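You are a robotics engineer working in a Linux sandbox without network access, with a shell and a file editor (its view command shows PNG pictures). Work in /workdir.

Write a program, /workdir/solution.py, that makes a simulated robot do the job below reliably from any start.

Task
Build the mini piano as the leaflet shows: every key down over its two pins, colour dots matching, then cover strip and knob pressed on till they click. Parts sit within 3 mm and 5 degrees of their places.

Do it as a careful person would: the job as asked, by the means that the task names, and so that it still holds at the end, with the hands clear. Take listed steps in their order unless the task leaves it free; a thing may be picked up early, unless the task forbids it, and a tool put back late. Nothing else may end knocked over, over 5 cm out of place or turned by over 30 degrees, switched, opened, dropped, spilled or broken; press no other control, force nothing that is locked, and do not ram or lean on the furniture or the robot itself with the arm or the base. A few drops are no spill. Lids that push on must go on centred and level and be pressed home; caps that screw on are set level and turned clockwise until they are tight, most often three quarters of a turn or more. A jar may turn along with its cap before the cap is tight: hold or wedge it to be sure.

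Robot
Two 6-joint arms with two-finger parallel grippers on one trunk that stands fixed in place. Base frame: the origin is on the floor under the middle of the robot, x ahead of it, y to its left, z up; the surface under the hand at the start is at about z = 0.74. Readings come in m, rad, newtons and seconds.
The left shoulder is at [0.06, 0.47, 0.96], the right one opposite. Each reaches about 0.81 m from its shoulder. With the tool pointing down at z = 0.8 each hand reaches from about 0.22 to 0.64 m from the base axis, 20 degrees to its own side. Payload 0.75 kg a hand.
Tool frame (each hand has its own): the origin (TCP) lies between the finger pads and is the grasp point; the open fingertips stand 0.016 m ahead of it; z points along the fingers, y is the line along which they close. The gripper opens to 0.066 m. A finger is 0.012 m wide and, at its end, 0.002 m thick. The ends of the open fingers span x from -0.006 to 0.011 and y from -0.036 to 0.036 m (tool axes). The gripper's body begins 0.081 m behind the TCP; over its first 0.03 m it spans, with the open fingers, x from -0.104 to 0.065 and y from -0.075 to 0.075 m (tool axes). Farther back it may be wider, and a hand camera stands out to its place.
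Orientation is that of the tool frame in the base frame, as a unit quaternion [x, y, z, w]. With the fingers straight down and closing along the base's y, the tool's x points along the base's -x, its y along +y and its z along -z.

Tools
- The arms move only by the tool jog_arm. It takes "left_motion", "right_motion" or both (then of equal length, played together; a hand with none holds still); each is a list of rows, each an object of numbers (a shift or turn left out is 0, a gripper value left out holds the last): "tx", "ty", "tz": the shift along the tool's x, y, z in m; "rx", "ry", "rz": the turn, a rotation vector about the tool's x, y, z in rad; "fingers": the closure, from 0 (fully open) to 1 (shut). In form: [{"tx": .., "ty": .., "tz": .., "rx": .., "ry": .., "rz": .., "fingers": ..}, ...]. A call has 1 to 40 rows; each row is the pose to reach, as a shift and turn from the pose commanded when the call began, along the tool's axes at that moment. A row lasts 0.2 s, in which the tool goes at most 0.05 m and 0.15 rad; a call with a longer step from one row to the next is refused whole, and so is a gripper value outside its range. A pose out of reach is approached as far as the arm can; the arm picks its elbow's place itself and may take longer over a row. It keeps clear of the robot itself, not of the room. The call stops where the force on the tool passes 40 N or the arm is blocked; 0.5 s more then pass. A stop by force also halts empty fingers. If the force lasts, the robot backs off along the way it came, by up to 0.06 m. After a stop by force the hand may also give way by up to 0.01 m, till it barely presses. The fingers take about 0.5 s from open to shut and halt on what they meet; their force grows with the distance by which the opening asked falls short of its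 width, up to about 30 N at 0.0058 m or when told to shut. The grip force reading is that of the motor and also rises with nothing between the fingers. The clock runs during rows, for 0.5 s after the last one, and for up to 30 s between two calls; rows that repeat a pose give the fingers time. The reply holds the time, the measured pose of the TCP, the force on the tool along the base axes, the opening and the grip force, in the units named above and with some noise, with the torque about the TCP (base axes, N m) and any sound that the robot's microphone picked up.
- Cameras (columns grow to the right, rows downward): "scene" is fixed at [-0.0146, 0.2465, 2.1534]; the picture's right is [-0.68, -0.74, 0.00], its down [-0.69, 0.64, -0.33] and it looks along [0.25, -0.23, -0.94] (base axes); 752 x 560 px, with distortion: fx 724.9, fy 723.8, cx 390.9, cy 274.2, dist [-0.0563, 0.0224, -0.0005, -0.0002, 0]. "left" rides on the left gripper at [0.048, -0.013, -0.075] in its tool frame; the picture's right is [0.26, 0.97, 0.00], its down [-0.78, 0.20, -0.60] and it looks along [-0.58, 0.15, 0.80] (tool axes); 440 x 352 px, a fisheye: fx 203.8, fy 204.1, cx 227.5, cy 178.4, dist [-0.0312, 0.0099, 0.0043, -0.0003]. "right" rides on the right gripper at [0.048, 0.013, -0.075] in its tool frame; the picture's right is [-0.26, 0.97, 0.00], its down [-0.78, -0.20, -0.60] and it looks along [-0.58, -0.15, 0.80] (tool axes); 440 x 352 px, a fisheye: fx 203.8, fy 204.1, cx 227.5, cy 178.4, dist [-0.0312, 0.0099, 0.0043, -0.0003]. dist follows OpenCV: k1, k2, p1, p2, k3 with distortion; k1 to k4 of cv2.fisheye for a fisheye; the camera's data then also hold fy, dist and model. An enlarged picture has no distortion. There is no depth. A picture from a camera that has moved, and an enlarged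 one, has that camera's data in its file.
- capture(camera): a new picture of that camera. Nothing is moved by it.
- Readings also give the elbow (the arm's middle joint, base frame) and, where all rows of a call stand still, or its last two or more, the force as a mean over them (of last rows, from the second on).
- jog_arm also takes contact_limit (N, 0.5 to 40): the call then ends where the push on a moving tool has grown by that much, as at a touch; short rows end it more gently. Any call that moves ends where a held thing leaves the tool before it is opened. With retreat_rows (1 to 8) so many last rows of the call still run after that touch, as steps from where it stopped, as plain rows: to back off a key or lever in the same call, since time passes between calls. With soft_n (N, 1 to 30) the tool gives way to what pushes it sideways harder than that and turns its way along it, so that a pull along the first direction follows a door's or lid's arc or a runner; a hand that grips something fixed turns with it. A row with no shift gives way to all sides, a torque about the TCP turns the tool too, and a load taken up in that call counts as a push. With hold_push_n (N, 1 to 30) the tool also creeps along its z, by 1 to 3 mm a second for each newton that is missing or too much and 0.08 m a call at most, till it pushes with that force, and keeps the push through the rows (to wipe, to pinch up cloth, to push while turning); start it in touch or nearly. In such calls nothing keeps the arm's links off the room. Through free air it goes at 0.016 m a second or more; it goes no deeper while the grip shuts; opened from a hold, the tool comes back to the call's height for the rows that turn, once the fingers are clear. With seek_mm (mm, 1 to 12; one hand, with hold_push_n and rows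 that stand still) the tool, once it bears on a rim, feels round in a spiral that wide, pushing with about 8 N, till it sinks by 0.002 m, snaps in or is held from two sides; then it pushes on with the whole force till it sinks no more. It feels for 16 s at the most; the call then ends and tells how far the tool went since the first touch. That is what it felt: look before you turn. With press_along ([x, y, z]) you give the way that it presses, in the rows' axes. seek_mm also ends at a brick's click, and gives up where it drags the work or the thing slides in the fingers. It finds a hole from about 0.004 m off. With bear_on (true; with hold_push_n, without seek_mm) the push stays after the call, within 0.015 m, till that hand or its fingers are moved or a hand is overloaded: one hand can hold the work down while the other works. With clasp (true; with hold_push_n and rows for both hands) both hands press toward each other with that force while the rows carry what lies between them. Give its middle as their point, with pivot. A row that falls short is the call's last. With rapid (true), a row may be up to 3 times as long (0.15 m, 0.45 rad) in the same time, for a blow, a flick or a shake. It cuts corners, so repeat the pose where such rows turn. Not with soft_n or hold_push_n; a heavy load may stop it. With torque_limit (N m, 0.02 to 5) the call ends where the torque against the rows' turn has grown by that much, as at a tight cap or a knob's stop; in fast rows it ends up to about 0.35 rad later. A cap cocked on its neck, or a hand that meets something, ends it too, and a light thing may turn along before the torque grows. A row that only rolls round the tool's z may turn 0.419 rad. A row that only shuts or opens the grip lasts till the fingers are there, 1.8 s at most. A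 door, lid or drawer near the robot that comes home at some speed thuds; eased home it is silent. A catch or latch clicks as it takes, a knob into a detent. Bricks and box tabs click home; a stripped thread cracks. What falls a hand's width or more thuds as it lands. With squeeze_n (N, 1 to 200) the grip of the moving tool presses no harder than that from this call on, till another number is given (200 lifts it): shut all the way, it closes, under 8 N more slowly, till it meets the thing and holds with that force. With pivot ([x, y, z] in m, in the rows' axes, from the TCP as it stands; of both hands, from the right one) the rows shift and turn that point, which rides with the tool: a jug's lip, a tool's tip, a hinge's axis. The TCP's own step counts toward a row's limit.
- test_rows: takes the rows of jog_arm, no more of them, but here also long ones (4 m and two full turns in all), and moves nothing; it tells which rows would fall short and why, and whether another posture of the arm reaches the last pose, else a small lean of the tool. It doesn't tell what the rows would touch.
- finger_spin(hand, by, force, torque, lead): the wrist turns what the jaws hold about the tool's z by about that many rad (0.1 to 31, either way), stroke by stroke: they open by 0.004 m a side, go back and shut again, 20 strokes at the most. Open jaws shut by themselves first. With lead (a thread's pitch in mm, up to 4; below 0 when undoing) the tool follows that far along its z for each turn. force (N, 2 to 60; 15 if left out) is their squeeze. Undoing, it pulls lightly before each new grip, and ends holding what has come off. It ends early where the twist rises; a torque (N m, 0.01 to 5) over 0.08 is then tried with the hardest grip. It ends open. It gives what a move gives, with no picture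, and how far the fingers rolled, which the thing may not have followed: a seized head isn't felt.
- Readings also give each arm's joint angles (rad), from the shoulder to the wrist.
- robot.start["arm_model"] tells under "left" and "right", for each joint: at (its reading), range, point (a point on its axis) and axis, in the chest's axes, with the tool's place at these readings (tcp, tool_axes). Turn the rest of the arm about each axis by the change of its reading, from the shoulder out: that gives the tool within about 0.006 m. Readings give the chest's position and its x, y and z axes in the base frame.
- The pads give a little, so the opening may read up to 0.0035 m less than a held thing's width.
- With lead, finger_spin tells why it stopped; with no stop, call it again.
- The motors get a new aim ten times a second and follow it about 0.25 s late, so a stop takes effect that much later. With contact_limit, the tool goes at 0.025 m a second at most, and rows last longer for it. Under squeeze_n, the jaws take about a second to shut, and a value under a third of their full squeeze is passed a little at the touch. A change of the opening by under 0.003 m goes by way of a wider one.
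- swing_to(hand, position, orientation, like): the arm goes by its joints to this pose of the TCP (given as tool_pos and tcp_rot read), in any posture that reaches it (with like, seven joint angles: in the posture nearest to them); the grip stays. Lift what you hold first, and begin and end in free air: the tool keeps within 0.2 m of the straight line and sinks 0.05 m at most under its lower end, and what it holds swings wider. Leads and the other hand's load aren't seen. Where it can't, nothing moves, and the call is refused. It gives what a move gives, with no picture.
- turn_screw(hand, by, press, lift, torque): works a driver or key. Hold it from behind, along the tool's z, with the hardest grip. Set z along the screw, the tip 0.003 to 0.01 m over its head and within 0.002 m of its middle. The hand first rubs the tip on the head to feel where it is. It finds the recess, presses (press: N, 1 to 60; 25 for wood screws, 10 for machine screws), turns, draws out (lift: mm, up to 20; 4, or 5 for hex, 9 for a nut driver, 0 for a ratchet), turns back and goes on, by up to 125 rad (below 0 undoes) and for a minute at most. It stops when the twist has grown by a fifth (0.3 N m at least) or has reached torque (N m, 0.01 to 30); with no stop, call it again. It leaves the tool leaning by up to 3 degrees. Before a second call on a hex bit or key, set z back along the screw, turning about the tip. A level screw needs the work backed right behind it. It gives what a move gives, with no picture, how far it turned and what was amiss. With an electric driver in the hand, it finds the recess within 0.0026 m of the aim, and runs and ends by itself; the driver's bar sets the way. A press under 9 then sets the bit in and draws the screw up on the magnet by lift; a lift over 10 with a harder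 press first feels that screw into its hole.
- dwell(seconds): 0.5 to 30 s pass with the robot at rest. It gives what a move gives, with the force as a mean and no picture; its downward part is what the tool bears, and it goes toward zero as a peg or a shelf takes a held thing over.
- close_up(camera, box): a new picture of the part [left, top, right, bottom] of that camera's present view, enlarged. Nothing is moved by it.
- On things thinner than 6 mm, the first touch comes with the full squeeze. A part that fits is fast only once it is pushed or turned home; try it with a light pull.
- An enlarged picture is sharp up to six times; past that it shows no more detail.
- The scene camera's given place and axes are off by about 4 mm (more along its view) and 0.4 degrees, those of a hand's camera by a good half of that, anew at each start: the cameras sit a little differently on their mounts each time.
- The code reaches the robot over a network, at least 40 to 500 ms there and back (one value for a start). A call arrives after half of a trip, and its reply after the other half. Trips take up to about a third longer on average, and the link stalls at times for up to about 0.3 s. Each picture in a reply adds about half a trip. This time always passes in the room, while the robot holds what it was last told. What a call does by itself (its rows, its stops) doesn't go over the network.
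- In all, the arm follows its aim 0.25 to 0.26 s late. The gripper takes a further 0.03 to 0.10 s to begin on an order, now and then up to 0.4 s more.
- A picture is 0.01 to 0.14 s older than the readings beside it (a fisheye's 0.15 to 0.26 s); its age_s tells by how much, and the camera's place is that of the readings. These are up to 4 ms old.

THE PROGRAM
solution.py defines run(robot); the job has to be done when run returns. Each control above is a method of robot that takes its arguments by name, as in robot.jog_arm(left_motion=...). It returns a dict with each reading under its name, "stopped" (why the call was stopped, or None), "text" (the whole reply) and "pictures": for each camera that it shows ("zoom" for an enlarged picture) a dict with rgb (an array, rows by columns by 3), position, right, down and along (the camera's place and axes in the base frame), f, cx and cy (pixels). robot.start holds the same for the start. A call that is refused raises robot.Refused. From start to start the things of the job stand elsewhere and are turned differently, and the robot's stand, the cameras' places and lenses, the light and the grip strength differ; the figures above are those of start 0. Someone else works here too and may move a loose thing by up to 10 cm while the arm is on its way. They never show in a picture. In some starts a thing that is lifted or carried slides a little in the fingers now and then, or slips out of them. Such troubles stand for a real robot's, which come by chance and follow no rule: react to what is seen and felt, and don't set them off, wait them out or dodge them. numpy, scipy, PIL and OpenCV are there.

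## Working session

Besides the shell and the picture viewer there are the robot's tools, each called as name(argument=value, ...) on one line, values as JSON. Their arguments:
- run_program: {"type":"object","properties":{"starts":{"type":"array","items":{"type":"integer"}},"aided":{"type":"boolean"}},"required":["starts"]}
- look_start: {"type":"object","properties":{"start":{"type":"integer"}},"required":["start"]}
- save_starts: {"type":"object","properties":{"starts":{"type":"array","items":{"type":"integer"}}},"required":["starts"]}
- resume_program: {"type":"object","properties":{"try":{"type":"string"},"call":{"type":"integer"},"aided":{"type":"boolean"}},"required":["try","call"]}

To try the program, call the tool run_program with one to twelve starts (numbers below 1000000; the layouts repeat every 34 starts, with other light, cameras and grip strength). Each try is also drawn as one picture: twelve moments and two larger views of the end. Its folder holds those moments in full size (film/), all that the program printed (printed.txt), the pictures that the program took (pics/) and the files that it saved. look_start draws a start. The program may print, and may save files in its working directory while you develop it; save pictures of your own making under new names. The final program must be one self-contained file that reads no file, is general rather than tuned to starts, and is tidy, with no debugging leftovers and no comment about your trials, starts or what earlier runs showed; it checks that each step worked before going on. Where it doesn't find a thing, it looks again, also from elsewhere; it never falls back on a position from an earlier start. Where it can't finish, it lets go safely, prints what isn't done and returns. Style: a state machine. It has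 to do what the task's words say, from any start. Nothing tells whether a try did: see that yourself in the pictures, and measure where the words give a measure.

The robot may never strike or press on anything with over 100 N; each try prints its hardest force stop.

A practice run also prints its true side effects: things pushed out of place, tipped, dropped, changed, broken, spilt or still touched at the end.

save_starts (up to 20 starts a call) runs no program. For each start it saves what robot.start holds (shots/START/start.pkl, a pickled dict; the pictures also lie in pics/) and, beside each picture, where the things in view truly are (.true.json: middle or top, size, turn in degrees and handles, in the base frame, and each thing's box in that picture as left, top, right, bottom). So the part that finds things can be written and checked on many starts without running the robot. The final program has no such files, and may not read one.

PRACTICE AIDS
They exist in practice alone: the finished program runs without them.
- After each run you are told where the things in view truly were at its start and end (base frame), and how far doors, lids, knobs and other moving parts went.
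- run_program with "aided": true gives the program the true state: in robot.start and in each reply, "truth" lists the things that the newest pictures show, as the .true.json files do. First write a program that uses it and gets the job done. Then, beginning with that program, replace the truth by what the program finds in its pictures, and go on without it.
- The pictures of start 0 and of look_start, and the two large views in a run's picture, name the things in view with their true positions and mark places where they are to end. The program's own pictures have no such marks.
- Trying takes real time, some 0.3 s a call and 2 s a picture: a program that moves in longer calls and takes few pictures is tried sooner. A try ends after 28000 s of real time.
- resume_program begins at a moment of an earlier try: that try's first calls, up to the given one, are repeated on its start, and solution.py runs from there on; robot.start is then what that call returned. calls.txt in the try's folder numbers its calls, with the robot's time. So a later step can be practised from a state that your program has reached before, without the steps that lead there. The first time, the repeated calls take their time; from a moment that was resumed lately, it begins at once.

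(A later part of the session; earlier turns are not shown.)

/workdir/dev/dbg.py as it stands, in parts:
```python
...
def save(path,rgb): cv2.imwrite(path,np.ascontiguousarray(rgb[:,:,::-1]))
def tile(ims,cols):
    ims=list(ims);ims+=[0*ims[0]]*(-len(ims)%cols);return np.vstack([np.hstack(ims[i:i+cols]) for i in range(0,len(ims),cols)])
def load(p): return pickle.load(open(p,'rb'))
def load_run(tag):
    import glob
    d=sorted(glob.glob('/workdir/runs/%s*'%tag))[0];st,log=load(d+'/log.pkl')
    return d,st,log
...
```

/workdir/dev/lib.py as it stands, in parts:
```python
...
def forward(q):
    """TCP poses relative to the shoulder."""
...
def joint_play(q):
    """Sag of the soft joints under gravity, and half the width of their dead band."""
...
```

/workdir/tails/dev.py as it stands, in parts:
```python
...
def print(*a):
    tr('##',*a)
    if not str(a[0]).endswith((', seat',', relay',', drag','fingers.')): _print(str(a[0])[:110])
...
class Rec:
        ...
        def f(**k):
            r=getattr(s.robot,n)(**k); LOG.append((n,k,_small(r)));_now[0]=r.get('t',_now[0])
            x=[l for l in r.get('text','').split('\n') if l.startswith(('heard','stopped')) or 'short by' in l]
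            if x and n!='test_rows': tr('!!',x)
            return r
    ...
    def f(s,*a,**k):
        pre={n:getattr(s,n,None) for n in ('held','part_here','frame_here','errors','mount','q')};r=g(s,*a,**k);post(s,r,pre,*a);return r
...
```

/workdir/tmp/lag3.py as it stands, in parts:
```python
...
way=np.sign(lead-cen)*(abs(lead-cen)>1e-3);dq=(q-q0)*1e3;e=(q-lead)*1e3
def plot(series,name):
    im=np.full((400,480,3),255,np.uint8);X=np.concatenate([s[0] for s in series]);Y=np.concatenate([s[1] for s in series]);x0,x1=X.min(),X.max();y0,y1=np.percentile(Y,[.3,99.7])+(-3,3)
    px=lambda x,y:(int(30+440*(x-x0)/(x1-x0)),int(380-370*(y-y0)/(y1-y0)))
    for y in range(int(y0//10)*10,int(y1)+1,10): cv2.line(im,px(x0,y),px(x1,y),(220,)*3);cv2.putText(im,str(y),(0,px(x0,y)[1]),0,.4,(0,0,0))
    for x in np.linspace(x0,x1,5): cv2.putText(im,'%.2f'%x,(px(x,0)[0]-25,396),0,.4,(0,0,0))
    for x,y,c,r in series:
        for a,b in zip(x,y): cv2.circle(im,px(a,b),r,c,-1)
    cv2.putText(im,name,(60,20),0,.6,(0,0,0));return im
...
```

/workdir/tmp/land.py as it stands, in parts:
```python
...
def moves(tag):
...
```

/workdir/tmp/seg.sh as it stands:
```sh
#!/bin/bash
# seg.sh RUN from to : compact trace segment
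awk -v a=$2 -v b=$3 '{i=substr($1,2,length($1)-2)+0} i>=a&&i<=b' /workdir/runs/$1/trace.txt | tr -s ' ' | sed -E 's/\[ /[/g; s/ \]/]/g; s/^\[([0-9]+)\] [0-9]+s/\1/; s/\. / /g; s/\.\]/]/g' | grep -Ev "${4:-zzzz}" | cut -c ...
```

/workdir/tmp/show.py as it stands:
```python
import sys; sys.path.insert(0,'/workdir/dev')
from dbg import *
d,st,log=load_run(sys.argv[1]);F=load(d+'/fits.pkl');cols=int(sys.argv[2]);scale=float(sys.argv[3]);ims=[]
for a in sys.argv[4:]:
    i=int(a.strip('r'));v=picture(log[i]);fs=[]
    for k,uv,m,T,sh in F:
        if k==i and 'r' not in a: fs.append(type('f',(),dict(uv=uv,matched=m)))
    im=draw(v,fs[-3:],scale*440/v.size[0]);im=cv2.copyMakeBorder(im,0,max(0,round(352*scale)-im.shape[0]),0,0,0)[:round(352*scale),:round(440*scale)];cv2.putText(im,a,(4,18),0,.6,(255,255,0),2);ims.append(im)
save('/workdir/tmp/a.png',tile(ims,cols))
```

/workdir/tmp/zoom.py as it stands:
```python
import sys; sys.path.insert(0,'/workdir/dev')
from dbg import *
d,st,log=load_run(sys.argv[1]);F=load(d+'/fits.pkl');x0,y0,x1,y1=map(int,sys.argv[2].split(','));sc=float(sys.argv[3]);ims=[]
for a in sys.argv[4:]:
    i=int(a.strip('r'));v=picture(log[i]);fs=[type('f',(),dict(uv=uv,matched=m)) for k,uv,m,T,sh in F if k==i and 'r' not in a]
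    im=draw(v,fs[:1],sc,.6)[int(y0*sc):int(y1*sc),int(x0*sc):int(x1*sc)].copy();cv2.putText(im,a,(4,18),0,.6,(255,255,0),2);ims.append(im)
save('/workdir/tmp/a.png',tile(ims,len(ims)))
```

```bash
cd /workdir; export OMP_NUM_THREADS=1; python3 tmp/zoom.py 019_start10 150,0,310,220 2.2 180 182r 190r 198; python3 - <<'E'
import sys; sys.path.insert(0,'/workdir/dev')
from dbg import *
for tag,a,b in(('019_start0',255,269),('019_start10',178,194)):
  M=load('runs/%s/moves.pkl'%tag);d,st,log=load_run(tag)
  for i,s,q0,g,q1 in M:
    if a<=i<=b: print(i,'goal',np.round(g*100),'move',((g-q0)*1e3).round(),'miss',((q1-g)*1e3).round(),(forward(q1)-forward(g))[:3,3]*1e3,log[i][2]['right_wrist_force'])
E
```

```text
256 goal [  62.   47.  178.   14.  101. -259.] move [  4.  81.   0.   0. -39.  -3.] miss [-2. -4.  0.  0. -0. -2.] [ 1.  -0.2  1.6] [-6.6, -5.6, -0.5]
258 goal [  62.   50.  178.   15.   98. -259.] move [  0.  38.   0.   4. -29.  -5.] miss [  0. -28.  -4.   1.  12.   1.] [ 2.5  2.3 12.4] [-8.5, -6.7, 14.6]
260 goal [  62.   47.  178.   15.  101. -259.] move [ 0.  0.  0. -2. 18.  0.] miss [ 0.  0. -1.  2. -6. -1.] [1.2 1.2 0.1] [-0.9, -2.5, -1.1]
262 goal [  62.   47.  178.   14.  101. -259.] move [ 0.  0.  0. -3.  8.  3.] miss [ 0.  0.  0.  2.  4. -2.] [-0.8 -0.   0.1] [-0.6, -0.7, -0.7]
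264 goal [  62.   47.  183.   15.   90. -260.] move [   0.    0.   57.    5. -108.   -9.] miss [  2. -24. -14.   3.  16.   1.] [ 4.   4.8 12.9] [-0.1, -0.6, 17.4]
266 goal [  62.   45.  182.   15.   95. -260.] move [ 0.  0.  0. -7. 28.  4.] miss [ 1. -2.  0.  0.  1.  1.] [-0.3  0.4  0.8] [-0.7, -0.5, -0.6]
268 goal [  62.   48.  182.   14.   92. -260.] move [  0.  32.   0.  -4. -26.   0.] miss [  0. -27.  -5.   1.  14.  -2.] [ 2.5  2.3 12.3] [-6.3, -5.1, 14.7]
179 goal [  73.   83.  110.   19.  133. -244.] move [  0.  59.   0.   0. -34. -13.] miss [ 2.  0. -2.  0.  4. -1.] [-0.9  0.7  0.5] [-1.0, -0.2, -1.1]
181 goal [  74.   85.  110.   19.  131. -244.] move [  0.  26.   0.   0. -21.   0.] miss [ 0. -8.  0.  2. -1.  0.] [0.9 1.3 4.4] [5.5, 4.8, 3.1]
183 goal [  74.   83.  110.   19.  133. -244.] move [  0. -17.   0.  -2.  16.   0.] miss [ 0. 10. -2. -0.  1. -2.] [-0.7 -0.7 -4.6] [-2.8, -3.7, -3.5]
185 goal [  74.   83.  109.   19.  133. -244.] move [ 0. -8.  0.  0.  0.  5.] miss [ 0.  3. -1.  0. -3.  2.] [ 0.4  0.3 -1.2] [2.6, 0.8, -2.7]
187 goal [  74.   83.  109.   19.  134. -244.] move [ 0. -3.  0.  0. 11. -6.] miss [ 0. -3.  0.  0. -3. -1.] [0.7 0.6 1.3] [8.1, 7.9, 0.4]
189 goal [  74.   86.  109.   19.  131. -244.] move [  0.  29.   0.   0. -23.   0.] miss [  2. -11.   1.   2.  -1.   2.] [0.1 2.  5.3] [-9.0, -7.5, -0.1]
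191 goal [  74.   83.  109.   19.  133. -244.] move [  0. -16.   0.  -5.  23.   6.] miss [ 0. -2.  4. -1. -4.  2.] [ 0.1 -0.3 -0.1] [10.5, 10.0, -0.8]
193 goal [  74.   85.  110.   19.  131. -244.] move [  0.  25.   0.   3. -21.  -5.] miss [  1. -11.   5.  -3.  -5.  -0.] [0.8 0.6 4.2] [-1.8, -2.0, 0.4]
```

View /workdir/tmp/a.png

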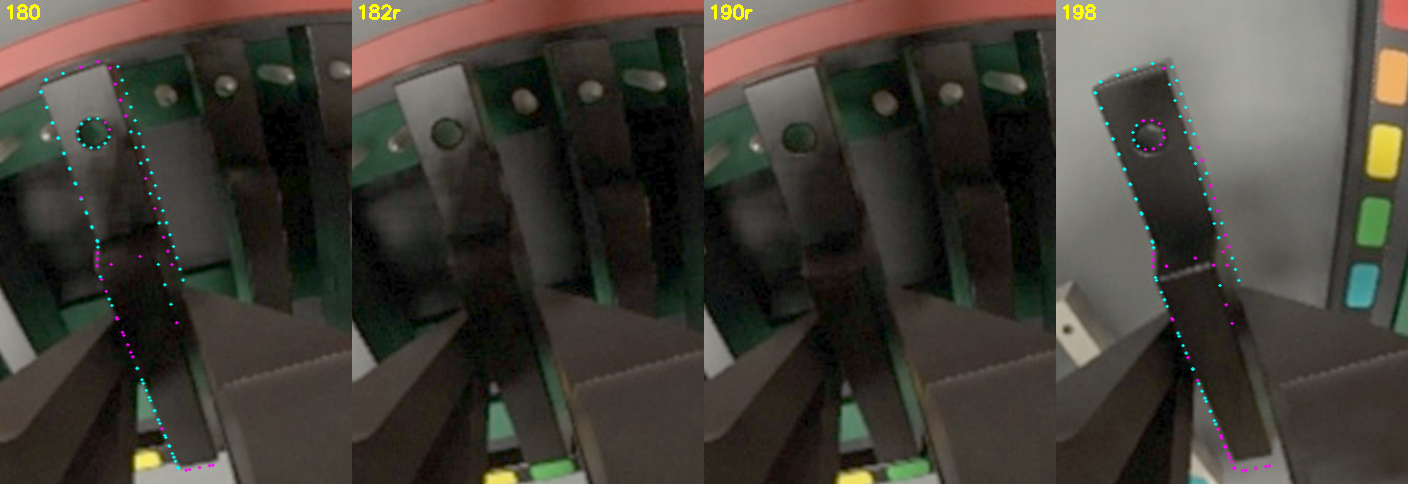

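```bash
cd /workdir; export OMP_NUM_THREADS=1; cat > tmp/lag5.py <<'E'
import sys; sys.path.insert(0,'/workdir/tmp')
from lag3 import *
m=np.array([joint_play(v) for v in q]);res=e-(m[:,0]-way*m[:,1])*1e3
speed=abs(dq)/(n[:,None]-3)
for j in (1,2,4):
  print('joint',j)
  for G in np.unique(g):
    o=''
    for w in (1,-1):
      for lo,hi in ((0,4),(4,9),(9,18),(18,999)):
        k=(g==G)&(way[:,j]==w)&(dq[:,j]*w>2)&(abs(res[:,j])<20)&(speed[:,j]>=lo)&(speed[:,j]<hi)
        o+=' %5.1f~%3.1f(%2d)'%(res[k,j].mean(),res[k,j].std(),k.sum()) if k.sum()>4 else ' '*14
      o+=' |'
    if (g==G).sum()>100: print('%2d'%G,o)
E
python3 tmp/lag5.py
```

```text
joint 1
 0    2.5~3.4(45)   2.3~2.9(43)   3.2~4.3(36)   2.2~3.3(14) |   2.6~2.7(30)   4.3~3.7(25)   2.6~4.0(39)   2.9~2.3( 9) |
 2   -1.3~5.7( 8)   0.7~3.0(60)   0.9~2.7(52)   1.1~3.6(24) |  -4.0~2.6(12)  -2.3~5.2( 6)  -2.5~3.0(48)  -4.7~3.4(17) |
 4   -3.6~5.5(31)  -0.4~3.8(31)   0.2~4.5(25)   1.9~3.5(21) |   2.7~3.3( 9)   2.2~2.5( 6)   1.1~3.2(23)  -1.1~2.9( 9) |
 8   -1.6~5.6(18)   1.0~3.6(38)   1.1~2.1(34)   2.1~3.2(25) |   2.6~2.8( 6)  -0.2~3.7( 8)   2.9~3.7(31)   1.3~3.2(13) |
10    2.7~4.8(15)   4.1~2.3(41)   3.6~3.2(31)   4.7~4.8(19) |   0.9~4.5( 6)                 3.9~3.4(32)   1.2~3.9(11) |
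12   -0.7~4.5(29)   1.2~3.2(35)   1.9~3.7(35)   3.4~5.0(19) |   0.1~3.9( 5)   1.7~4.1(10)   1.6~3.9(28)   0.2~2.5(14) |
13    0.8~3.9(17)   2.5~5.2(11)   3.6~3.4(21)   3.3~3.5(18) |  -4.4~5.1( 7)  -1.1~4.5( 7)  -1.5~3.5(18)               |
joint 2
 0   -0.6~3.9(40)  -0.1~5.9(26)   0.4~5.2(25)   0.9~5.6(26) |  -1.4~5.7(51)  -1.7~4.9(36)  -3.0~3.9(22)  -3.2~7.6(18) |
 2    2.7~5.7(28)   0.8~6.3(17)   4.2~2.9(19)   0.4~4.5(17) |   0.6~5.3(38)  -1.7~3.6(24)  -0.7~3.4( 6)  -4.7~5.4(19) |
 4    0.7~5.1(14)   2.7~3.8( 9)                 0.3~4.9( 9) |   1.1~3.9(28)   1.0~3.5(22)   2.4~5.6(10)  -1.5~6.7(12) |
 8    2.6~5.4(19)   1.1~3.5(10)   3.9~5.1(13)   2.1~3.9(18) |  -3.3~4.2(21)  -1.8~5.2(24)  -2.3~2.7( 8)  -3.4~6.2(21) |
10   -1.3~4.7(19)   1.5~5.8( 7)   0.7~6.8(10)   2.0~4.8(12) |  -0.7~5.4(24)  -1.4~5.8(15)  -1.4~4.6( 8)  -1.0~7.2(14) |
12   -0.1~5.5(18)   3.5~1.6( 7)   5.4~5.2( 9)   1.5~5.9(14) |  -4.2~6.6(24)  -3.2~6.9(19)  -5.0~2.0(12)  -7.0~7.4(15) |
13    3.6~5.1(22)   3.3~7.7(14)   7.7~3.5( 8)  -5.2~1.7( 5) |  -1.6~5.3(24)  -2.9~4.8(12)   0.5~7.7( 5)  -1.6~7.8(10) |
joint 4
 0    4.6~4.9(11)   3.1~4.2(15)   2.4~4.1(25)   3.6~3.1(11) |   1.6~4.2(18)   1.1~4.3(46)   0.0~4.7(39)   0.5~3.1(29) |
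 2    1.6~3.9(16)   2.1~5.8( 8)   0.2~3.6(21)   1.7~4.2(35) |   3.7~5.5(22)   1.2~4.1(63)   0.4~4.2(36)   2.0~4.0(37) |
 4    1.1~4.0(14)  -1.4~5.1( 8)  -1.4~3.6(11)  -0.8~3.1(22) |  -1.0~3.4(21)  -0.6~3.6(41)  -0.9~2.8(15)  -0.5~3.0(18) |
 8    2.2~2.9(11)   3.8~4.2( 6)   2.3~4.3(15)   0.0~3.1(25) |  -1.0~2.7(24)  -1.5~4.9(43)  -3.1~5.0(18)  -3.1~3.5(23) |
10    2.7~2.9(10)                -0.5~6.1(17)   0.5~3.4(23) |   0.4~2.9(25)  -1.0~2.8(38)   0.1~5.1(17)  -1.8~3.7(22) |
12                  4.8~2.5( 5)   3.3~5.3(12)   5.2~3.3(18) |   4.9~4.5(37)   3.2~4.4(34)   2.3~6.3(18)   1.8~3.8(26) |
13    3.4~3.6( 8)                 1.8~3.9(17)   2.8~4.0(12) |   0.8~1.7( 8)   0.4~6.6(22)   1.1~4.6(11)   1.4~3.5(22) |
```

```bash
cd /workdir; tmp/seg.sh 019_start7 204 226 'frame|rival';  tmp/seg.sh 019_start7 699 738 'frame'; tmp/seg.sh 019_start28 388 413 'frame'; tmp/seg.sh 019_start28 641 645
```

```text
205 load 0.66/128 [-0.2 0.6 0.3 0 -0.2 1.4] at [-45.1 -0.5 8.5] w 11.9
205 -> line_up
208 load 0.70/128 [0 -0.2 0 0 0 -0.8] at [-45.1 -0.4 8.5] w 11.9
208 ERR [-1.3 0.3 58.5 -1.3 0 58.7]
208 -> lower
210 load 0.77/128 [0 -0 0 0.1 0.1 -0.3] at [-45.1 -0.4 8.5] w 11.9
210 ERR [3.1 2.9 33.2 3.1 3.1 33.2]
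212 ## The black key has slid in the fingers.
212 load 0.79/130 [-0.6 -0 -0.5 0.3 62.6 10.2] at [-45 0.1 6.1] w 11.9
212 ERR [-0.5 0.3 28.6 -0.3 -0.4 33.4]
214 load 0.80/130 [0.1 0 0 0.3 -0.3 1.3] at [-45.1 0.1 6.1] w 11.9
214 ERR [0.5 0.1 13.3 0.5 0.3 14.1]
216 load 0.78/130 [-0.2 0 -0.1 -0.1 0.4 0.6] at [-44.8 0.1 6.2] w 11.9
216 ERR [0.3 0.2 6.5 0.3 0.4 7.4]
218 load 0.78/130 [0.2 -0 0.1 0.1 -0.3 -0.8] at [-45 0.1 6.1] w 11.9
218 ERR [-1.2 -1.1 22.2 -1.2 -1 23.4]
220 load 0.78/130 [0 -0 -0 -0.1 -0 -0.3] at [-45.1 0.1 6.1] w 11.9
220 ERR [0.2 -0.5 24.1 0.2 -0.3 25]
222 load 0.80/130 [-0 -0 0 -0.1 0.2 -0.8] at [-45 0.1 6.1] w 11.9
222 ERR [1.2 1.2 17.6 1.2 1.6 18.3]
224 load 0.84/130 [-0 -0 0 -0 0.1 -0.4] at [-45 0.1 6.1] w 11.9
224 ERR [0.3 0.4 27.1 0.3 0.5 28.1]
226 load 0.82/130 [0 0 -0 -0.1 -0.2 0] at [-45 0.1 6.1] w 11.9
226 ERR [1.2 1.6 19.5 1.2 1.8 20.3]
226 ## Trouble in lower: the black key does not go over its pins
700 sight 0.98/48 [0.8 -0 -0.6 -0.4 -0.8 0.4] tip [-1.6 0.4 2.4]
702 sight 1.00/48 [-0 -0.5 -0.1 -0.9 -0.5 0.5] tip [-0.8 0.1 3.3]
704 sight 1.00/48 [0.8 0.4 -0.3 -0.1 -0.9 -0] tip [0.8 -0.2 -4.5]
707 load 1.00/32 [-0.1 -0.2 -0.6 -0 -0.4 0] at [0.9 0.2 5.5] w 20.8
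707 -> line_up
709 load 1.00/32 [-0.1 -0 -0.1 -0.1 -0.5 0] at [1 0.2 5.6] w 20.8
709 ERR [0.8 -2.6 60]
709 -> lower
711 load 1.00/32 [0 0 -0 0 0 -0] at [0.9 0.2 5.6] w 20.8
711 ERR [0.2 -0.3 24.4]
713 load 1.00/32 [-0 0 0 -0 -0 -0] at [1 0.2 5.6] w 20.8
713 ERR [0.1 -0.1 14.7]
715 load 1.00/32 [-0.1 -0 0 0 -0.1 0] at [1.1 0.2 5.6] w 20.6
715 ERR [2.3 1.8 13]
717 load 1.00/32 [-0 -0 -0 -0 -0.1 0] at [1.1 0.2 5.6] w 20.6
717 ERR [-0.6 -0.1 23.7]
719 load 1.00/32 [-0 0 -0 -0 -0 -0] at [1.1 0.2 5.6] w 20.6
719 ERR [-0 -0.3 15.4]
721 rival 10:0 1.00:0.59 [0.8 0.1 -0.3 -0.1 -129.6 -0]
721 ## The knob has slid in the fingers.
721 load 1.00/32 [1.2 0.1 -0.4 0.1 -128.9 -0] at [0.6 0.1 6] w 20.6
721 ERR [-0.1 0.1 11.1]
723 load 1.00/32 [-0 -0 -0 0.1 -0.2 0] at [0.7 0.2 6] w 20.6
723 ERR [-2 0.9 21.4]
725 load 1.00/32 [0 0 0 -0 0 -0] at [0.7 0.2 6] w 20.6
725 ERR [-0.9 -0.7 21.5]
727 load 1.00/32 [-0 -0 0 0 -0 0] at [0.7 0.2 6] w 20.6
727 ERR [1.1 0.2 23.4]
729 load 1.00/32 [-0 0 -0 -0 -0 -0] at [0.7 0.2 6] w 20.7
729 ERR [0.2 0.3 23.4]
731 load 1.00/32 [0 -0 0 0 0 0] at [0.7 0.2 6] w 20.7
731 ERR [1.2 1.3 17.1]
733 load 1.00/32 [0 -0 -0 -0 0.1 0] at [0.7 0.2 6] w 20.7
733 ERR [0.4 1.7 13.8]
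735 load 1.00/32 [-0 0 -0 0 -0.3 -0] at [0.7 0.2 6] w 20.7
735 ERR [0.3 0.7 11]
735 ## Trouble in lower: the knob does not go over its pins
736 -> set_down
738 load 1.00/32 [0 0 -0 -0.2 -0.1 -0] at [0.7 0.2 6] w 20.7
389 rival 0:0 0.45:0.45 [0.5 0.1 -0.1 -0 -3 2.5]
389 load 0.45/85 [-0 0 -0.1 0 0.4 1.2] at [-94.6 4.8 11.6] w 22.0
389 ERR [-1.6 0.9 59.3 -1.7 0.2 59.6]
389 -> lower
391 load 0.62/85 [-0 -0.1 -0 -0 0.1 -0.4] at [-94.6 4.9 11.6] w 22.0
391 ERR [0.2 1.4 31.4 0.2 1.7 32.2]
393 load 0.66/85 [-0 -0 0 -0 -0 -0.3] at [-94.6 4.8 11.6] w 22.0
393 ERR [-0.3 0.5 31.4 -0.3 0.7 32.4]
395 rival 30:6 0.56:0.31 [1.5 -0.9 12 -0.1 -118.7 -4.1]
395 ## The yellow key has slid in the fingers.
395 load 0.56/98 [0.8 -0.2 11.7 -0.1 -119.6 -1.1] at [-94.7 4.9 11.2] w 22.2
395 ERR [2 2.4 35.9 2.7 2.8 23.8]
397 load 0.64/98 [-0 0 -0 0 -0.2 0.5] at [-94.6 4.9 11.3] w 22.2
397 ERR [-0.5 1.5 31.9 -0.5 1.6 31.8]
399 load 0.72/98 [-0 0 0 -0.1 0.1 -0.4] at [-94.6 4.9 11.2] w 22.2
399 ERR [0.2 -0.3 30.8 0.2 -0.2 31.6]
401 load 0.83/98 [-0.1 -0.1 0.2 -0.2 -1.1 -1.1] at [-94.5 4.9 11.1] w 22.2
401 ERR [-0.4 0.3 18.1 -0.4 0.7 19.5]
403 rival 7:0 0.86:0.71 [-1 0.5 2.6 0.4 -13.9 1.6]
403 ## The yellow key has slid in the fingers.
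403 load 0.86/98 [-1.1 0.1 2.8 0.2 -15.8 -2.8] at [-93.3 4.5 9.8] w 22.2
403 ERR [-0.3 0.7 17.8 -0.2 2.2 17.2]
405 load 0.72/99 [-0 -0.2 -0 0 0.3 -2.3] at [-93.2 4.5 9.8] w 22.2
405 ERR [0 -1 30.3 0.1 -0.1 29.5]
407 load 0.67/98 [0 -0 0 0.1 -0.4 0.2] at [-93.3 4.5 9.8] w 22.2
407 ERR [0.5 -0.1 31.2 0.6 0.3 30.4]
409 rival 8:0 0.82:0.69 [0.7 0.3 1.9 0 -23.7 2.6]
409 ## The yellow key has slid in the fingers.
409 load 0.82/97 [0.5 -0.2 2.3 -0.1 -26.1 -1.1] at [-93.5 4.6 10] w 22.2
409 ERR [1.5 0.9 21.7 1.6 1.2 18.4]
411 load 0.84/97 [-0.1 -0 0.2 -0.2 -1.1 -0.3] at [-93.5 4.6 9.9] w 22.2
411 ERR [0.3 0.9 18.7 0.4 1.4 17.9]
413 load 0.84/97 [-0.1 -0.7 0.5 0 -3.7 -7] at [-93.4 4.7 9.7] w 22.2
413 ERR [0.4 1 18.6 0.5 3 17]
413 ## Trouble in lower: the yellow key does not go over its pins
641 frame 0.76/768 [-0.5 0.3 0.3 1.3 8.2 -2.5]
641 -> choose
641 ## knob: right arm, seat
641 -> approach cost 0.0 grip [0 0 8] z [0 -0 -10] x 1.0 src [248.8 -273.2] goal [371.1 -26.6]
643 sight 1.00/32 [-3.5 -2.5 2.8 0 0 0] tip [1.8 3.2 59.1]
643 cal 1.00 [-3.5 -2.5 2.8 0 0 0] -> [-3.3 -2.3 2.6 0 0.3 0.1]
643 -> grasp
645 sight 0.00/34 [-0 -0.1 0 0 -0 -0] tip [-2.4 0.2 22.6]
645 ## Trouble in grasp: the knob is not under the hand
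```

```bash
cd /workdir; export OMP_NUM_THREADS=1; python3 tmp/zoom.py 019_start7 170,90,300,220 2.6 713 721r 735 738; cp tmp/a.png tmp/b.png;  python3 tmp/zoom.py 019_start28 170,90,300,220 2.6 643 645 645r 413r; python3 -c "
import cv2,numpy as np
cv2.imwrite('tmp/a.png',np.vstack([cv2.imread('tmp/b.png'),cv2.imread('tmp/a.png')]))"
```

```text
(no output)
```

View /workdir/tmp/a.png

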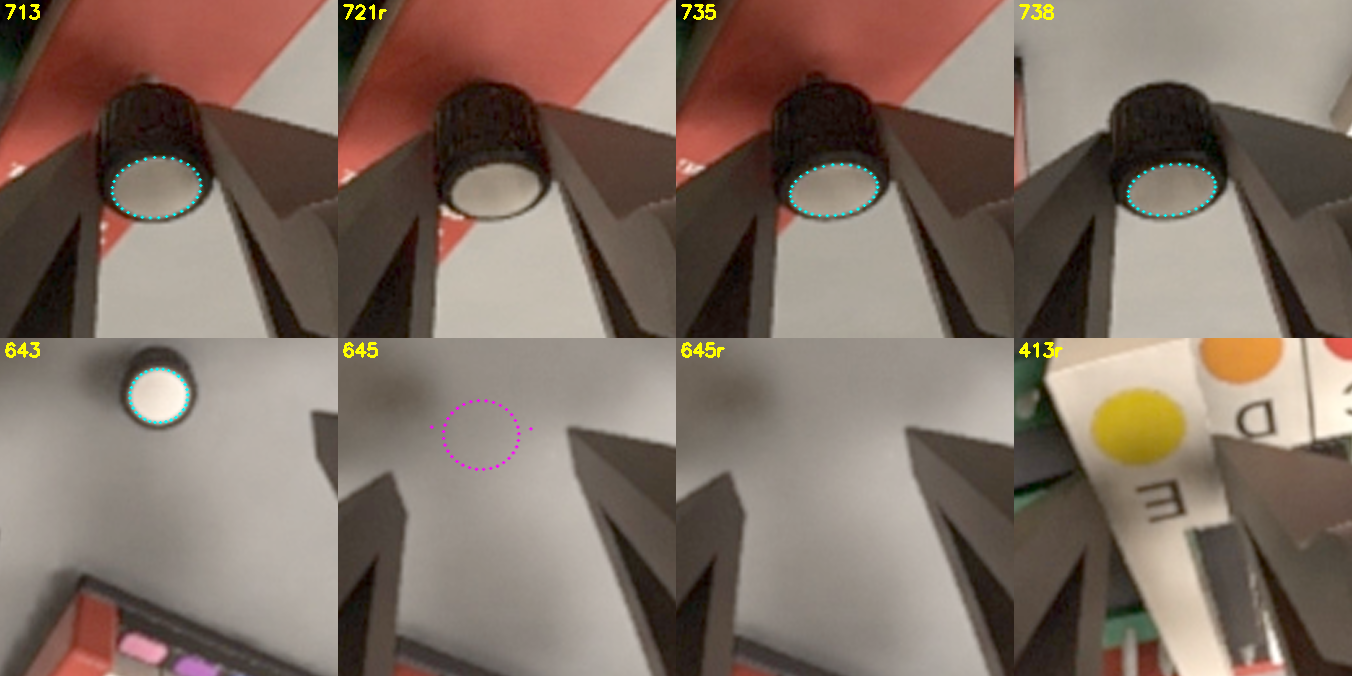

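```bash
cd /workdir; export OMP_NUM_THREADS=1; cat > tmp/lag6.py <<'E'
import sys; sys.path.insert(0,'/workdir/tmp')
from lag3 import *
m=np.array([joint_play(v) for v in q]);res=e-(m[:,0]-way*m[:,1])*1e3
ims=[]
for G in (4,12,0):
    j=1;k=(g==G)&(way[:,j]==1)&(dq[:,j]>5)&(res[:,j]>-20);sl=abs(dq[:,j])/(n-3)<9
    ims.append(plot([(i[k&sl],res[k&sl,j],(255,0,0),3),(i[k&~sl],res[k&~sl,j],(0,0,255),2)],'time %d'%G))
for G in (4,12,0):
    j=1;k=(g==G)&(way[:,j]==1)&(dq[:,j]>5)&(res[:,j]>-20);sl=abs(dq[:,j])/(n-3)<9
    ims.append(plot([(q[k&sl,1],res[k&sl,j],(255,0,0),3),(q[k&~sl,1],res[k&~sl,j],(0,0,255),2)],'q1 %d'%G))
save('/workdir/tmp/a.png',cv2.resize(tile(ims,3),None,fx=.8,fy=.8,interpolation=cv2.INTER_AREA))
E
python3 tmp/lag6.py; ls -d runs/017* runs/019*
```

```text
runs/017_start4
runs/019_start0
runs/019_start10
runs/019_start22
runs/019_start28
runs/019_start4
runs/019_start7
```

View /workdir/tmp/a.png

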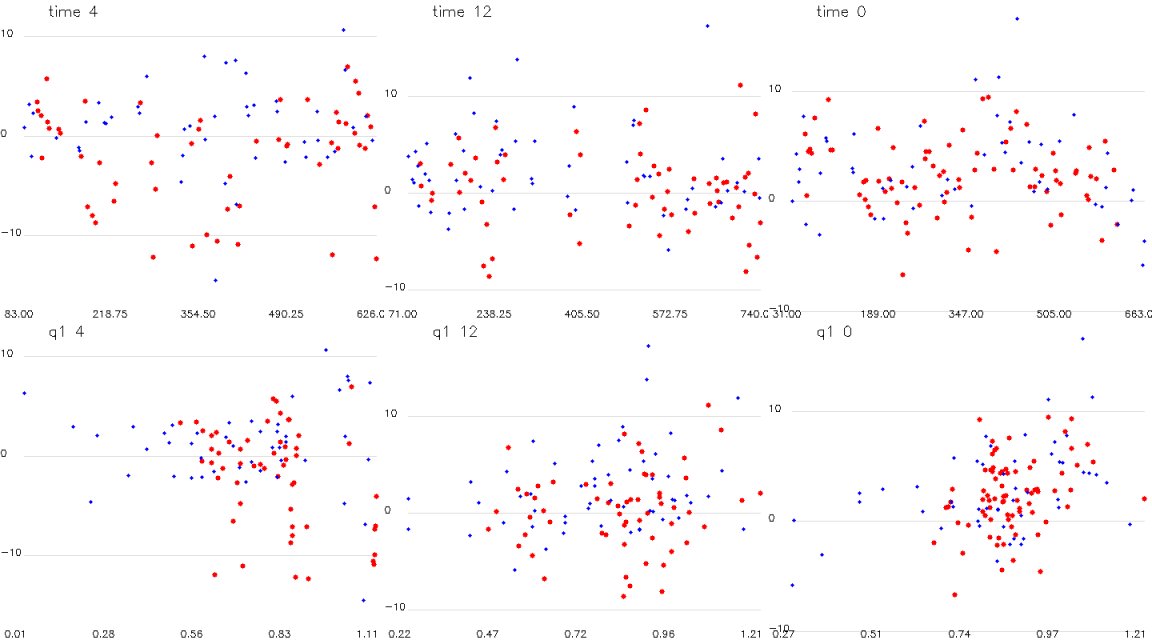

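```bash
cd /workdir; export OMP_NUM_THREADS=1; cat > tmp/lag7.py <<'E'
import sys; sys.path.insert(0,'/workdir/tmp')
from lag3 import *
m=np.array([joint_play(v) for v in q]);res=e-(m[:,0]-way*m[:,1])*1e3
bins=[0,2,5,10,20,40,80,160,320,3000]
for j in range(6):
  for same in (1,-1):
    D=[];P=[];near=[]
    for G in np.unique(g):
        k=np.nonzero((g==G)&(dq[:,j]*way[:,j]>5)&(abs(res[:,j])<16))[0]
        if len(k)<30: continue
        r=res[k,j].copy();w=way[k,j]
        for s in (1,-1): r[w==s]-=r[w==s].mean()
        a,b=np.triu_indices(len(k),1);ok=(w[a]*w[b]==same);a,b=a[ok],b[ok]
        D.append(abs(q[k[a],j]-q[k[b],j])*1e3);P.append(r[a]*r[b]/r.var());near.append(abs(i[k[a]]-i[k[b]])<20)
    D,P,near=map(np.concatenate,(D,P,near))
    print('j',j,'same' if same>0 else 'opp ',*[np.array([100*P[(D>=lo)&(D<hi)&(near==nn)].mean() for lo,hi in zip(bins,bins[1:])]).round() for nn in (False,True)])
E
python3 tmp/lag7.py 2>/dev/null
```

```text
j 0 same [  6.  -3.   1. -11.   1.  -2.  -3.  -1.  -5.] [ 53.  10.  15.   5.  -1. -16.  -4.  26.  -5.]
j 0 opp  [ 38.  14. -13.  -5.   3.  -4.   1.   2.  -2.] [-18.  57.   8. -10.  14.  10.   1.  11.   0.]
j 1 same [ 3.  4.  4. -1.  1. -0. -1. -1. -6.] [29. 54. 25.  1. 27. 17.  9. 11. -1.]
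j 1 opp  [-6. -4.  4. -0.  1.  2.  0. -1. -3.] [32. 30.  6. 17. -1. 18. 18. 10. 16.]
j 2 same [21.  2. 12. -1. -2.  2.  3. -0. -7.] [34. 43. 28. 19. 20.  6. 13. 21.  8.]
j 2 opp  [-11.   8.   3.  -2.   4.   0.   1.   3.  -3.] [27. 15. 17. 12. 17. 11. 10. 12. 11.]
j 3 same [ 11.  10.   8.  11.  12.  11.  10.  -4. -20.] [ 54.  34.  33.  30.  51.  32.  41.  10. -14.]
j 3 opp  [  5.   5.   2.  14.   7.   9.   7.   1. -11.] [ 32.  46.  31.  31.  12.  14.  17.  13. -11.]
j 4 same [-7.  1. -2. -2. -2. -3. -2. -2. -3.] [42. 31.  6. 13. 16. 22. 14. 11.  2.]
j 4 opp  [-4.  0.  7. -8. -1.  2. -2. -2.  0.] [-11.  53.   3.   9.  28.  15.  12.  11.   3.]
j 5 same [-5. -1.  5. -0. -1. -1. -3.  2. -2.] [31. 16. 14. 22. 13. 22.  4. -1.  7.]
j 5 opp  [-14.  -4. -10.  13.  -2.   2.  -1.   1.   1.] [ 6. 22.  8.  7. -3. 11.  6. 23.  0.]
```

```bash
cd /workdir; export OMP_NUM_THREADS=1; cat > tmp/stat.py <<'E'
# per-handling summary: name way arm | grasp tries, final offset | lower steps, final ERR | seat check
import sys,re,glob,numpy as np
np.set_printoptions(precision=1,suppress=True,linewidth=200)
vec=lambda s:np.array(re.findall(r'-?\d+\.\d*',s),float)
H=[]
for d in sorted(sum([glob.glob('/workdir/runs/%s*'%t) for t in sys.argv[1:]],[])):
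    state=None;h=None
    for l in open(d+'/trace.txt'):
        m=re.match(r'\[(\d+)\] \S+ +(\S+)(.*)',l)
        if not m: continue
        i,w,r=int(m[1]),m[2],m[3]
        if w=='##' and ' arm, ' in r: h=dict(run=d.split('/')[-1],i=i,name=r.split()[0].strip(':'),way=r.split()[-1],tips=[],err=[],load=[],slid=0,rival=None,trouble=None,cal=None,sight=[],frame=[]);H.append(h)
        if w=='->': state=r.split()[0]
        if not h: continue
        if w=='sight': h['sight'].append(float(r.split('/')[0]))
        if w=='frame': h['frame'].append(float(r.split('/')[0]))
        if w=='cal' and state=='approach': h['cal']=vec(r.split('[')[1].split(']')[0])
        if w=='sight' and state=='grasp': h['tips'].append(vec(r.split('tip')[1]))
        if w=='ERR' and state=='lower' and 'None' not in r: h['err'].append(vec(r).reshape(-1,3))
        if w=='load': h['load'].append(float(r.split('/')[0]))
        if w=='##' and 'slid' in r: h['slid']+=1
        if w=='##' and 'Trouble' in r: h['trouble']=r
        if w=='rival' and state=='check_seat': h['rival']=r
if __name__=='__main__':
  for kind in ('black','white','cover','knob'):
    K=[h for h in H if (h['name'] if h['name'] in('black','cover','knob') else 'white')==kind]
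    G=[h for h in K if len(h['tips'])>1];L=[h for h in K if h['err']]
    if not G: continue
    print(kind,len(K),'grasp tries',np.bincount([len(h['tips'])-1 for h in G])[1:],'final sd',np.std([h['tips'][-1] for h in G],0),'max',np.abs([h['tips'][-1] for h in G]).max(0),'first',np.mean([h['tips'][1] for h in G],0),np.std([h['tips'][1] for h in G],0))
    print('   lower steps',sorted(len(h['err']) for h in L),'slid',sum(h['slid'] for h in K))
    print('   share pct5/50: sight',np.percentile(sum([h['sight'] for h in K],[]),[2,10,50]).round(2).tolist(),'load',np.percentile(sum([h['load'] for h in K],[]),[2,10,50]).round(2).tolist(),'frame',np.percentile(sum([h['frame'] for h in K],[]),[2,10,50]).round(2).tolist(),'cal max',np.abs([h['cal'] for h in K if h['cal'] is not None]).max(0))
    print('   seat rivals',[h['rival'].split('[')[0].split()[0]+'@%.0f'%vec(h['rival'].split('[')[1])[2] for h in K if h['rival']])
E
python3 tmp/stat.py 019
```

```text
black 53 grasp tries [31 11  4] final sd [0.7 0.8 1.1] max [2.  2.2 4.5] first [ 0.4  0.1 -0.2] [1.  0.9 1.5]
   lower steps [3, 3, 3, 3, 3, 3, 3, 3, 3, 4, 4, 4, 4, 4, 4, 4, 4, 4, 4, 4, 5, 5, 5, 5, 5, 6, 6, 7, 7, 8, 9, 10, 12] slid 11
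   share pct5/50: sight [0.58, 0.69, 0.8] load [0.57, 0.65, 0.76] frame [0.74, 0.77, 0.84] cal max [ 6.7  4.8  3.8  1.   0.4 33.6]
   seat rivals ['20:9@9', '4:0@3', '8:0@4', '4:8@3', '5:5@-3', '8:0@4', '5:2@-5', '5:2@-3', '8:1@3']
white 65 grasp tries [35 13 13] final sd [0.9 1.1 1.7] max [3.2 3.3 7.5] first [0.2 0.1 0.5] [1.4 1.2 2. ]
   lower steps [3, 3, 3, 3, 3, 3, 3, 3, 3, 3, 3, 3, 4, 4, 4, 4, 4, 4, 4, 4, 5, 5, 5, 5, 6, 6, 6, 6, 6, 6, 7, 9, 9, 9, 9, 10, 10, 12] slid 13
   share pct5/50: sight [0.83, 0.88, 0.99] load [0.64, 0.72, 0.9] frame [0.62, 0.7, 0.8] cal max [5.9 4.2 3.5 0.4 1.7 8.7]
   seat rivals ['6:8@14']
cover 6 grasp tries [5 0 1] final sd [0.5 0.9 1. ] max [0.8 2.2 2.3] first [ 0.1 -0.2  0.7] [0.5 0.9 1.4]
   lower steps [4, 4, 4, 5, 6] slid 0
   share pct5/50: sight [0.96, 0.97, 1.0] load [0.87, 0.91, 0.95] frame [0.62, 0.67, 0.77] cal max [4.1 0.9 4.6 0.4 2.5 3.7]
   seat rivals []
knob 7 grasp tries [2 2 2] final sd [0.9 0.5 2. ] max [2.1 0.9 4.5] first [-0.2  0.2  0.8] [0.8 0.6 1.2]
   lower steps [3, 4, 4, 4, 5, 13] slid 2
   share pct5/50: sight [0.47, 0.9, 1.0] load [0.94, 0.98, 1.0] frame [0.62, 0.65, 0.77] cal max [3.5 3.4 3.8 0.4 0.3 0.3]
   seat rivals []
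```

```bash
cd /workdir; tmp/seg.sh 019_start10 514 517; for s in 10 7 28 0 4 22; do echo == $s; grep -A1 'has slid' runs/019_start$s/trace.txt | grep load | tr -s ' ' | sed -E 's/^\[([0-9]+)\] [0-9]+s/\1/' | while read l; do i=${l%% *}; st=$(awk -v b=$i '{i=substr($1,2,length($1)-2)+0} i<b&&/->/{s=$4} i<=b&&/arm, /{n=$4} END{print n,s}' runs/019_start$s/trace.txt); echo "$st $l" | cut -c1-100; done; done
```

```text
514 sight 1.00/108 [-0.2 0.6 1.3 0.1 -0.2 -2.6] tip [2.1 2.7 65.3]
514 -> choose
514 ## purple key: right arm, seat
514 -> approach cost 0.1 grip [-94 5 9.6] z [-1.2 -0 -9.9] x 1.0 src [288.8 -66.2] goal [473 -158.1]
517 sight 1.00/84 [-5.2 0.8 3 -0 -0.1 0.8] tip [6.5 -0.1 56.7]
517 cal 1.00 [-5.2 0.8 3 -0 -0.1 0.8] -> [-5 0.8 3 -0.2 -0.2 0.9]
517 -> grasp
== 10
black grasp 101 load 0.80/122 [-0.5 -0. -7.3 0.3 51.1 -2.9] at [-44.9 -0.1 14.5] w 11.3
black line_up 104 load 0.75/122 [-1.1 0. -6.1 0.1 91.9 1.7] at [-45.6 -0. 16.5] w 11.3
black grasp 128 load 0.76/123 [ 0.6 0.5 -4.6 -0.2 38.4 10.5] at [-45.4 -0.1 13.6] w 11.5
black set_down 198 load 0.84/122 [ 1.4 -0.4 3. 0.3 -84.4 -10. ] at [-43.6 0.1 10.2] w 11.8
purple lower 562 load 0.88/65 [ 1.8 -2. 11. -0.1 -90. -14.9] at [-94.5 5.4 8.1] w 22.1
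knob: lower 627 load 1.00/35 [ 1.1 0.3 -2.2 -0.3 -197.5 0.6] at [ 2.1 0.2 11.7] w 20.8
== 7
black lower 212 load 0.79/130 [-0.6 -0. -0.5 0.3 62.6 10.2] at [-45. 0.1 6.1] w 11.9
teal lower 508 load 0.98/101 [ 0.7 -0.7 8.8 0.1 -89.8 -7.7] at [-93.2 -1.6 10. ] w 22.1
blue lower 540 load 0.91/98 [ 0.9 -0.3 9.8 0.1 -102.7 -2.4] at [-93.8 1.8 11.1] w 21.9
knob: lower 721 load 1.00/32 [ 1.2 0.1 -0.4 0.1 -128.9 -0. ] at [0.6 0.1 6. ] w 20.6
== 28
black lower 158 load 0.68/136 [ 0. 0.7 -7.8 -0.9 108.9 -2.5] at [-46.5 -0.5 13.5] w 12.0
black lower 162 load 0.80/134 [ 0.4 -0.2 0.4 0.1 -67.2 0.3] at [-45.8 -0.3 16.2] w 12.0
black lower 164 load 0.83/133 [ 1.7 0.4 1. -0.2 -33.1 -1.8] at [-47. -0.7 16.7] w 12.0
black lower 170 load 0.76/127 [ 1.3 0.1 2.4 -0.2 -72.9 -5.3] at [-47.1 -1. 17.8] w 12.0
black lower 174 load 0.78/120 [ 1.6 -0. 6.6 0.1 -129.2 -1.8] at [-46.8 -1.1 17.4] w 12.0
black lower 223 load 0.75/130 [-0.5 0. -2.3 0.1 19. 0. ] at [-43. 0. 8.2] w 12.0
yellow lower 395 load 0.56/98 [ 0.8 -0.2 11.7 -0.1 -119.6 -1.1] at [-94.7 4.9 11.2] w 22.2
yellow lower 403 load 0.86/98 [ -1.1 0.1 2.8 0.2 -15.8 -2.8] at [-93.3 4.5 9.8] w 22.2
yellow lower 409 load 0.82/97 [ 0.5 -0.2 2.3 -0.1 -26.1 -1.1] at [-93.5 4.6 10. ] w 22.2
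teal grasp 462 load 0.81/68 [ 2.8 -2.3 9.8 0.2 -72.8 -12.9] at [-96.4 -0.7 7.8] w 21.9
teal lower 466 load 0.97/66 [-3. 2.2 -7.7 -0.1 49. 14.2] at [-94.2 -1.7 10.8] w 21.9
== 0
teal grasp 471 load 0.77/70 [ 2. -3.9 10.3 0.2 -73.9 -31.4] at [-96.5 -0.8 6.5] w 22.0
teal lower 476 load 1.00/68 [-2.9 2.4 -9.7 -0.3 65.8 16.8] at [-94.6 -1.7 9.9] w 22.0
blue lower 506 load 0.86/99 [ 0.9 -0.8 9.2 0.4 -100.1 -5.7] at [-95.1 1.7 10.4] w 22.1
purple lower 625 load 0.88/98 [ -0. -0.5 3.8 0.3 -35.4 -5.2] at [-95.5 5. 6.6] w 22.0
== 4
purple lower 507 load 0.97/66 [ 0.5 -0.4 10.1 0. -102.2 -4.1] at [-94.2 4.9 9.1] w 22.0
== 22
```

```bash
cd /workdir; f() { echo "-- $1"; tmp/seg.sh 019_$1 $2 $3 'frame|rival|load|->' | sed 's/ ERR//; s/## The//; s/has slid in the fingers./SLID/' | tr '\n' ' '; echo; }; f start4 498 520; f start7 500 520; f start7 530 552; f start0 498 520; f start10 552 572; f start0 615 640; f start28 150 182; export OMP_NUM_THREADS=1;  python3 tmp/show.py 019_start0 4 .85 468 471 476 506
```

```text
-- start4
503 [2.9 -0.6 61.2 2.9 -0.9 60] 505 [0.1 -0.2 30.5 0.1 0.4 32.4] 507  purple key SLID 507 [2 2 33.6 2.4 2 24.8] 509 [-0.3 -1.3 30.9 -0.3 -1.2 30.8] 511 [-0.2 -0.6 31.1 -0.2 -0.3 30.9] 513 [0.6 0.3 17.9 0.6 0.2 17.9] 515 [0 0.3 10.1 0.1 0.7 10.4] 519 ## cover strip: right arm, seat 
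-- start7
500 [-0.8 -0.3 59.4 -0.8 -0.7 59.5] 502 [0.3 -0.3 30.2 0.3 -0.5 31.5] 504 [1.5 1.1 21.3 1.5 0.9 22.4] 506 [0.7 -0.1 19.7 0.7 -0.2 21.2] 508  teal key SLID 508 [0.8 0.3 18.2 1 0.7 10.7] 510 [-0.8 -0.1 29.4 -0.8 -0.6 28.5] 512 [0.4 -0.5 18.8 0.4 -1 18.1] 514 [0.5 0.3 10.8 0.5 -0.2 10.2] 518 ## blue key: right arm, seat 520 sight 0.99/109 [1.5 -1.3 0.2 -0.2 0.9 0.1] tip [-2 0.6 59.2] 
-- start7
530 [-1.3 1.1 62.3 -1.3 1.6 62] 532 [-0.6 1.1 31.9 -0.6 1.1 32.7] 534 [0.1 0.3 32.1 0.1 0.6 33] 536 [0.4 1.4 19.6 0.4 1.7 20.7] 538 [0.1 -0.5 17.7 0.2 -0 19.9] 540  blue key SLID 540 [0.8 0.4 17 1.1 1 9.2] 542 [1.7 0.7 34.2 1.7 -0.1 31.4] 544 [-0.6 0.9 32.5 -0.6 0.4 30.6] 546 [-0 0.7 33.2 -0 -0.1 30.8] 548 [-0.5 0.4 20.3 -0.5 0.3 18.7] 550 [-0.2 0.3 12.8 -0.2 0.4 11.1] 
-- start0
500 [-3.4 1 58.4 -3.4 0.6 59] 502 [-0.8 0.6 31.3 -0.8 0.2 32.5] 504 [0.9 1.1 20 0.9 0.9 21.1] 506  blue key SLID 506 [1 0.9 18.4 1.3 1.2 9.7] 508 [0.5 -0.5 33.6 0.6 -0.5 30.4] 510 [0.8 0.5 21.4 0.9 0.1 18.7] 512 [0.4 -0.2 11.4 0.4 -0.5 9.2] 516 ## pink key: right arm, seat 518 sight 1.00/108 [2.1 1.5 0.2 -0.2 1 1.1] tip [-0.4 -3.2 61.5] 520 sight 1.00/108 [0.3 0.2 0.2 -0.4 1.1 -0.1] tip [3.5 -0.6 20.2] 
-- start10
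552 [1.1 0.8 32.6 1.1 0.6 32.9] 554 [-0.9 -0.9 29.7 -0.9 -1.1 30.8] 556 [0.1 -0.3 30.4 0.1 -0.5 31.2] 558 [0.9 0.7 19.2 0.9 0.6 20.1] 560 [0.4 2.2 13.4 0.4 2 14.1] 562  purple key SLID 562 [2.7 0.2 42 3.2 1 32.7] 564 [0.8 0.8 32.5 0.8 0.7 32.5] 566 [0.3 -0.1 29.1 0.3 0.1 29.6] 568 [1.1 -0.3 18.9 1.1 -0.1 19.4] 570 [0.9 -0.4 8.9 0.9 0.2 9.8] 
-- start0
619 [-0.8 0 61.1 -0.8 0.8 61] 621 [0.1 0.1 31.4 0.2 0.5 32.9] 623 [0.2 0.1 19.3 0.3 0.8 21.5] 625  purple key SLID 625 [0.8 0.9 18.1 0.9 2.2 16.7] 627 [-0.1 1 30.7 -0 1.2 31] 629 [0 1 30.8 0.1 1.2 31.2] 631 [1.1 -0.3 31.2 1.1 -0 31.4] 633 [0.6 -0.6 31.2 0.6 0.1 31.5] 635 [0.2 0.9 18.8 0.2 0.4 20.2] 637 [0.1 0.1 11.3 0.1 0.1 12.8] 
-- start28
150 sight 0.75/153 [-0.6 -1 -0.3 -0.3 0 -0.6] tip [0 -0.3 -0.5] 156 [0.2 -1.5 59.6 0.2 -1.6 60.2] 158  black key SLID 158 [1 0.3 20.2 1.5 0.9 28.3] 160 [-0.2 -0.9 27.2 -0.2 -0.6 27.2] 162  black key SLID 162 [-0.4 -0.2 27.5 -0.2 -0.4 23.3] 164  black key SLID 164 [1.5 2 17.5 1.6 1.5 13.7] 166 [1.1 0.5 28.4 1.1 0.2 28.4] 168 [-0.2 -0.3 26.9 -0.2 -0.6 27.7] 170  black key SLID 170 [1.4 0.9 16.2 1.5 0.9 11.5] 172 [0.5 0.2 16.3 0.5 -0.1 14.4] 174  black key SLID 174 [2.6 0.4 11.8 3.4 0 1.6] 176 [-0.1 0.7 26 -0.1 0.5 25.6] 178 [1 -0.8 14.1 1 -1 13.7] 180 [1.6 -0.2 2.6 1.6 -0.3 2.4] 
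```

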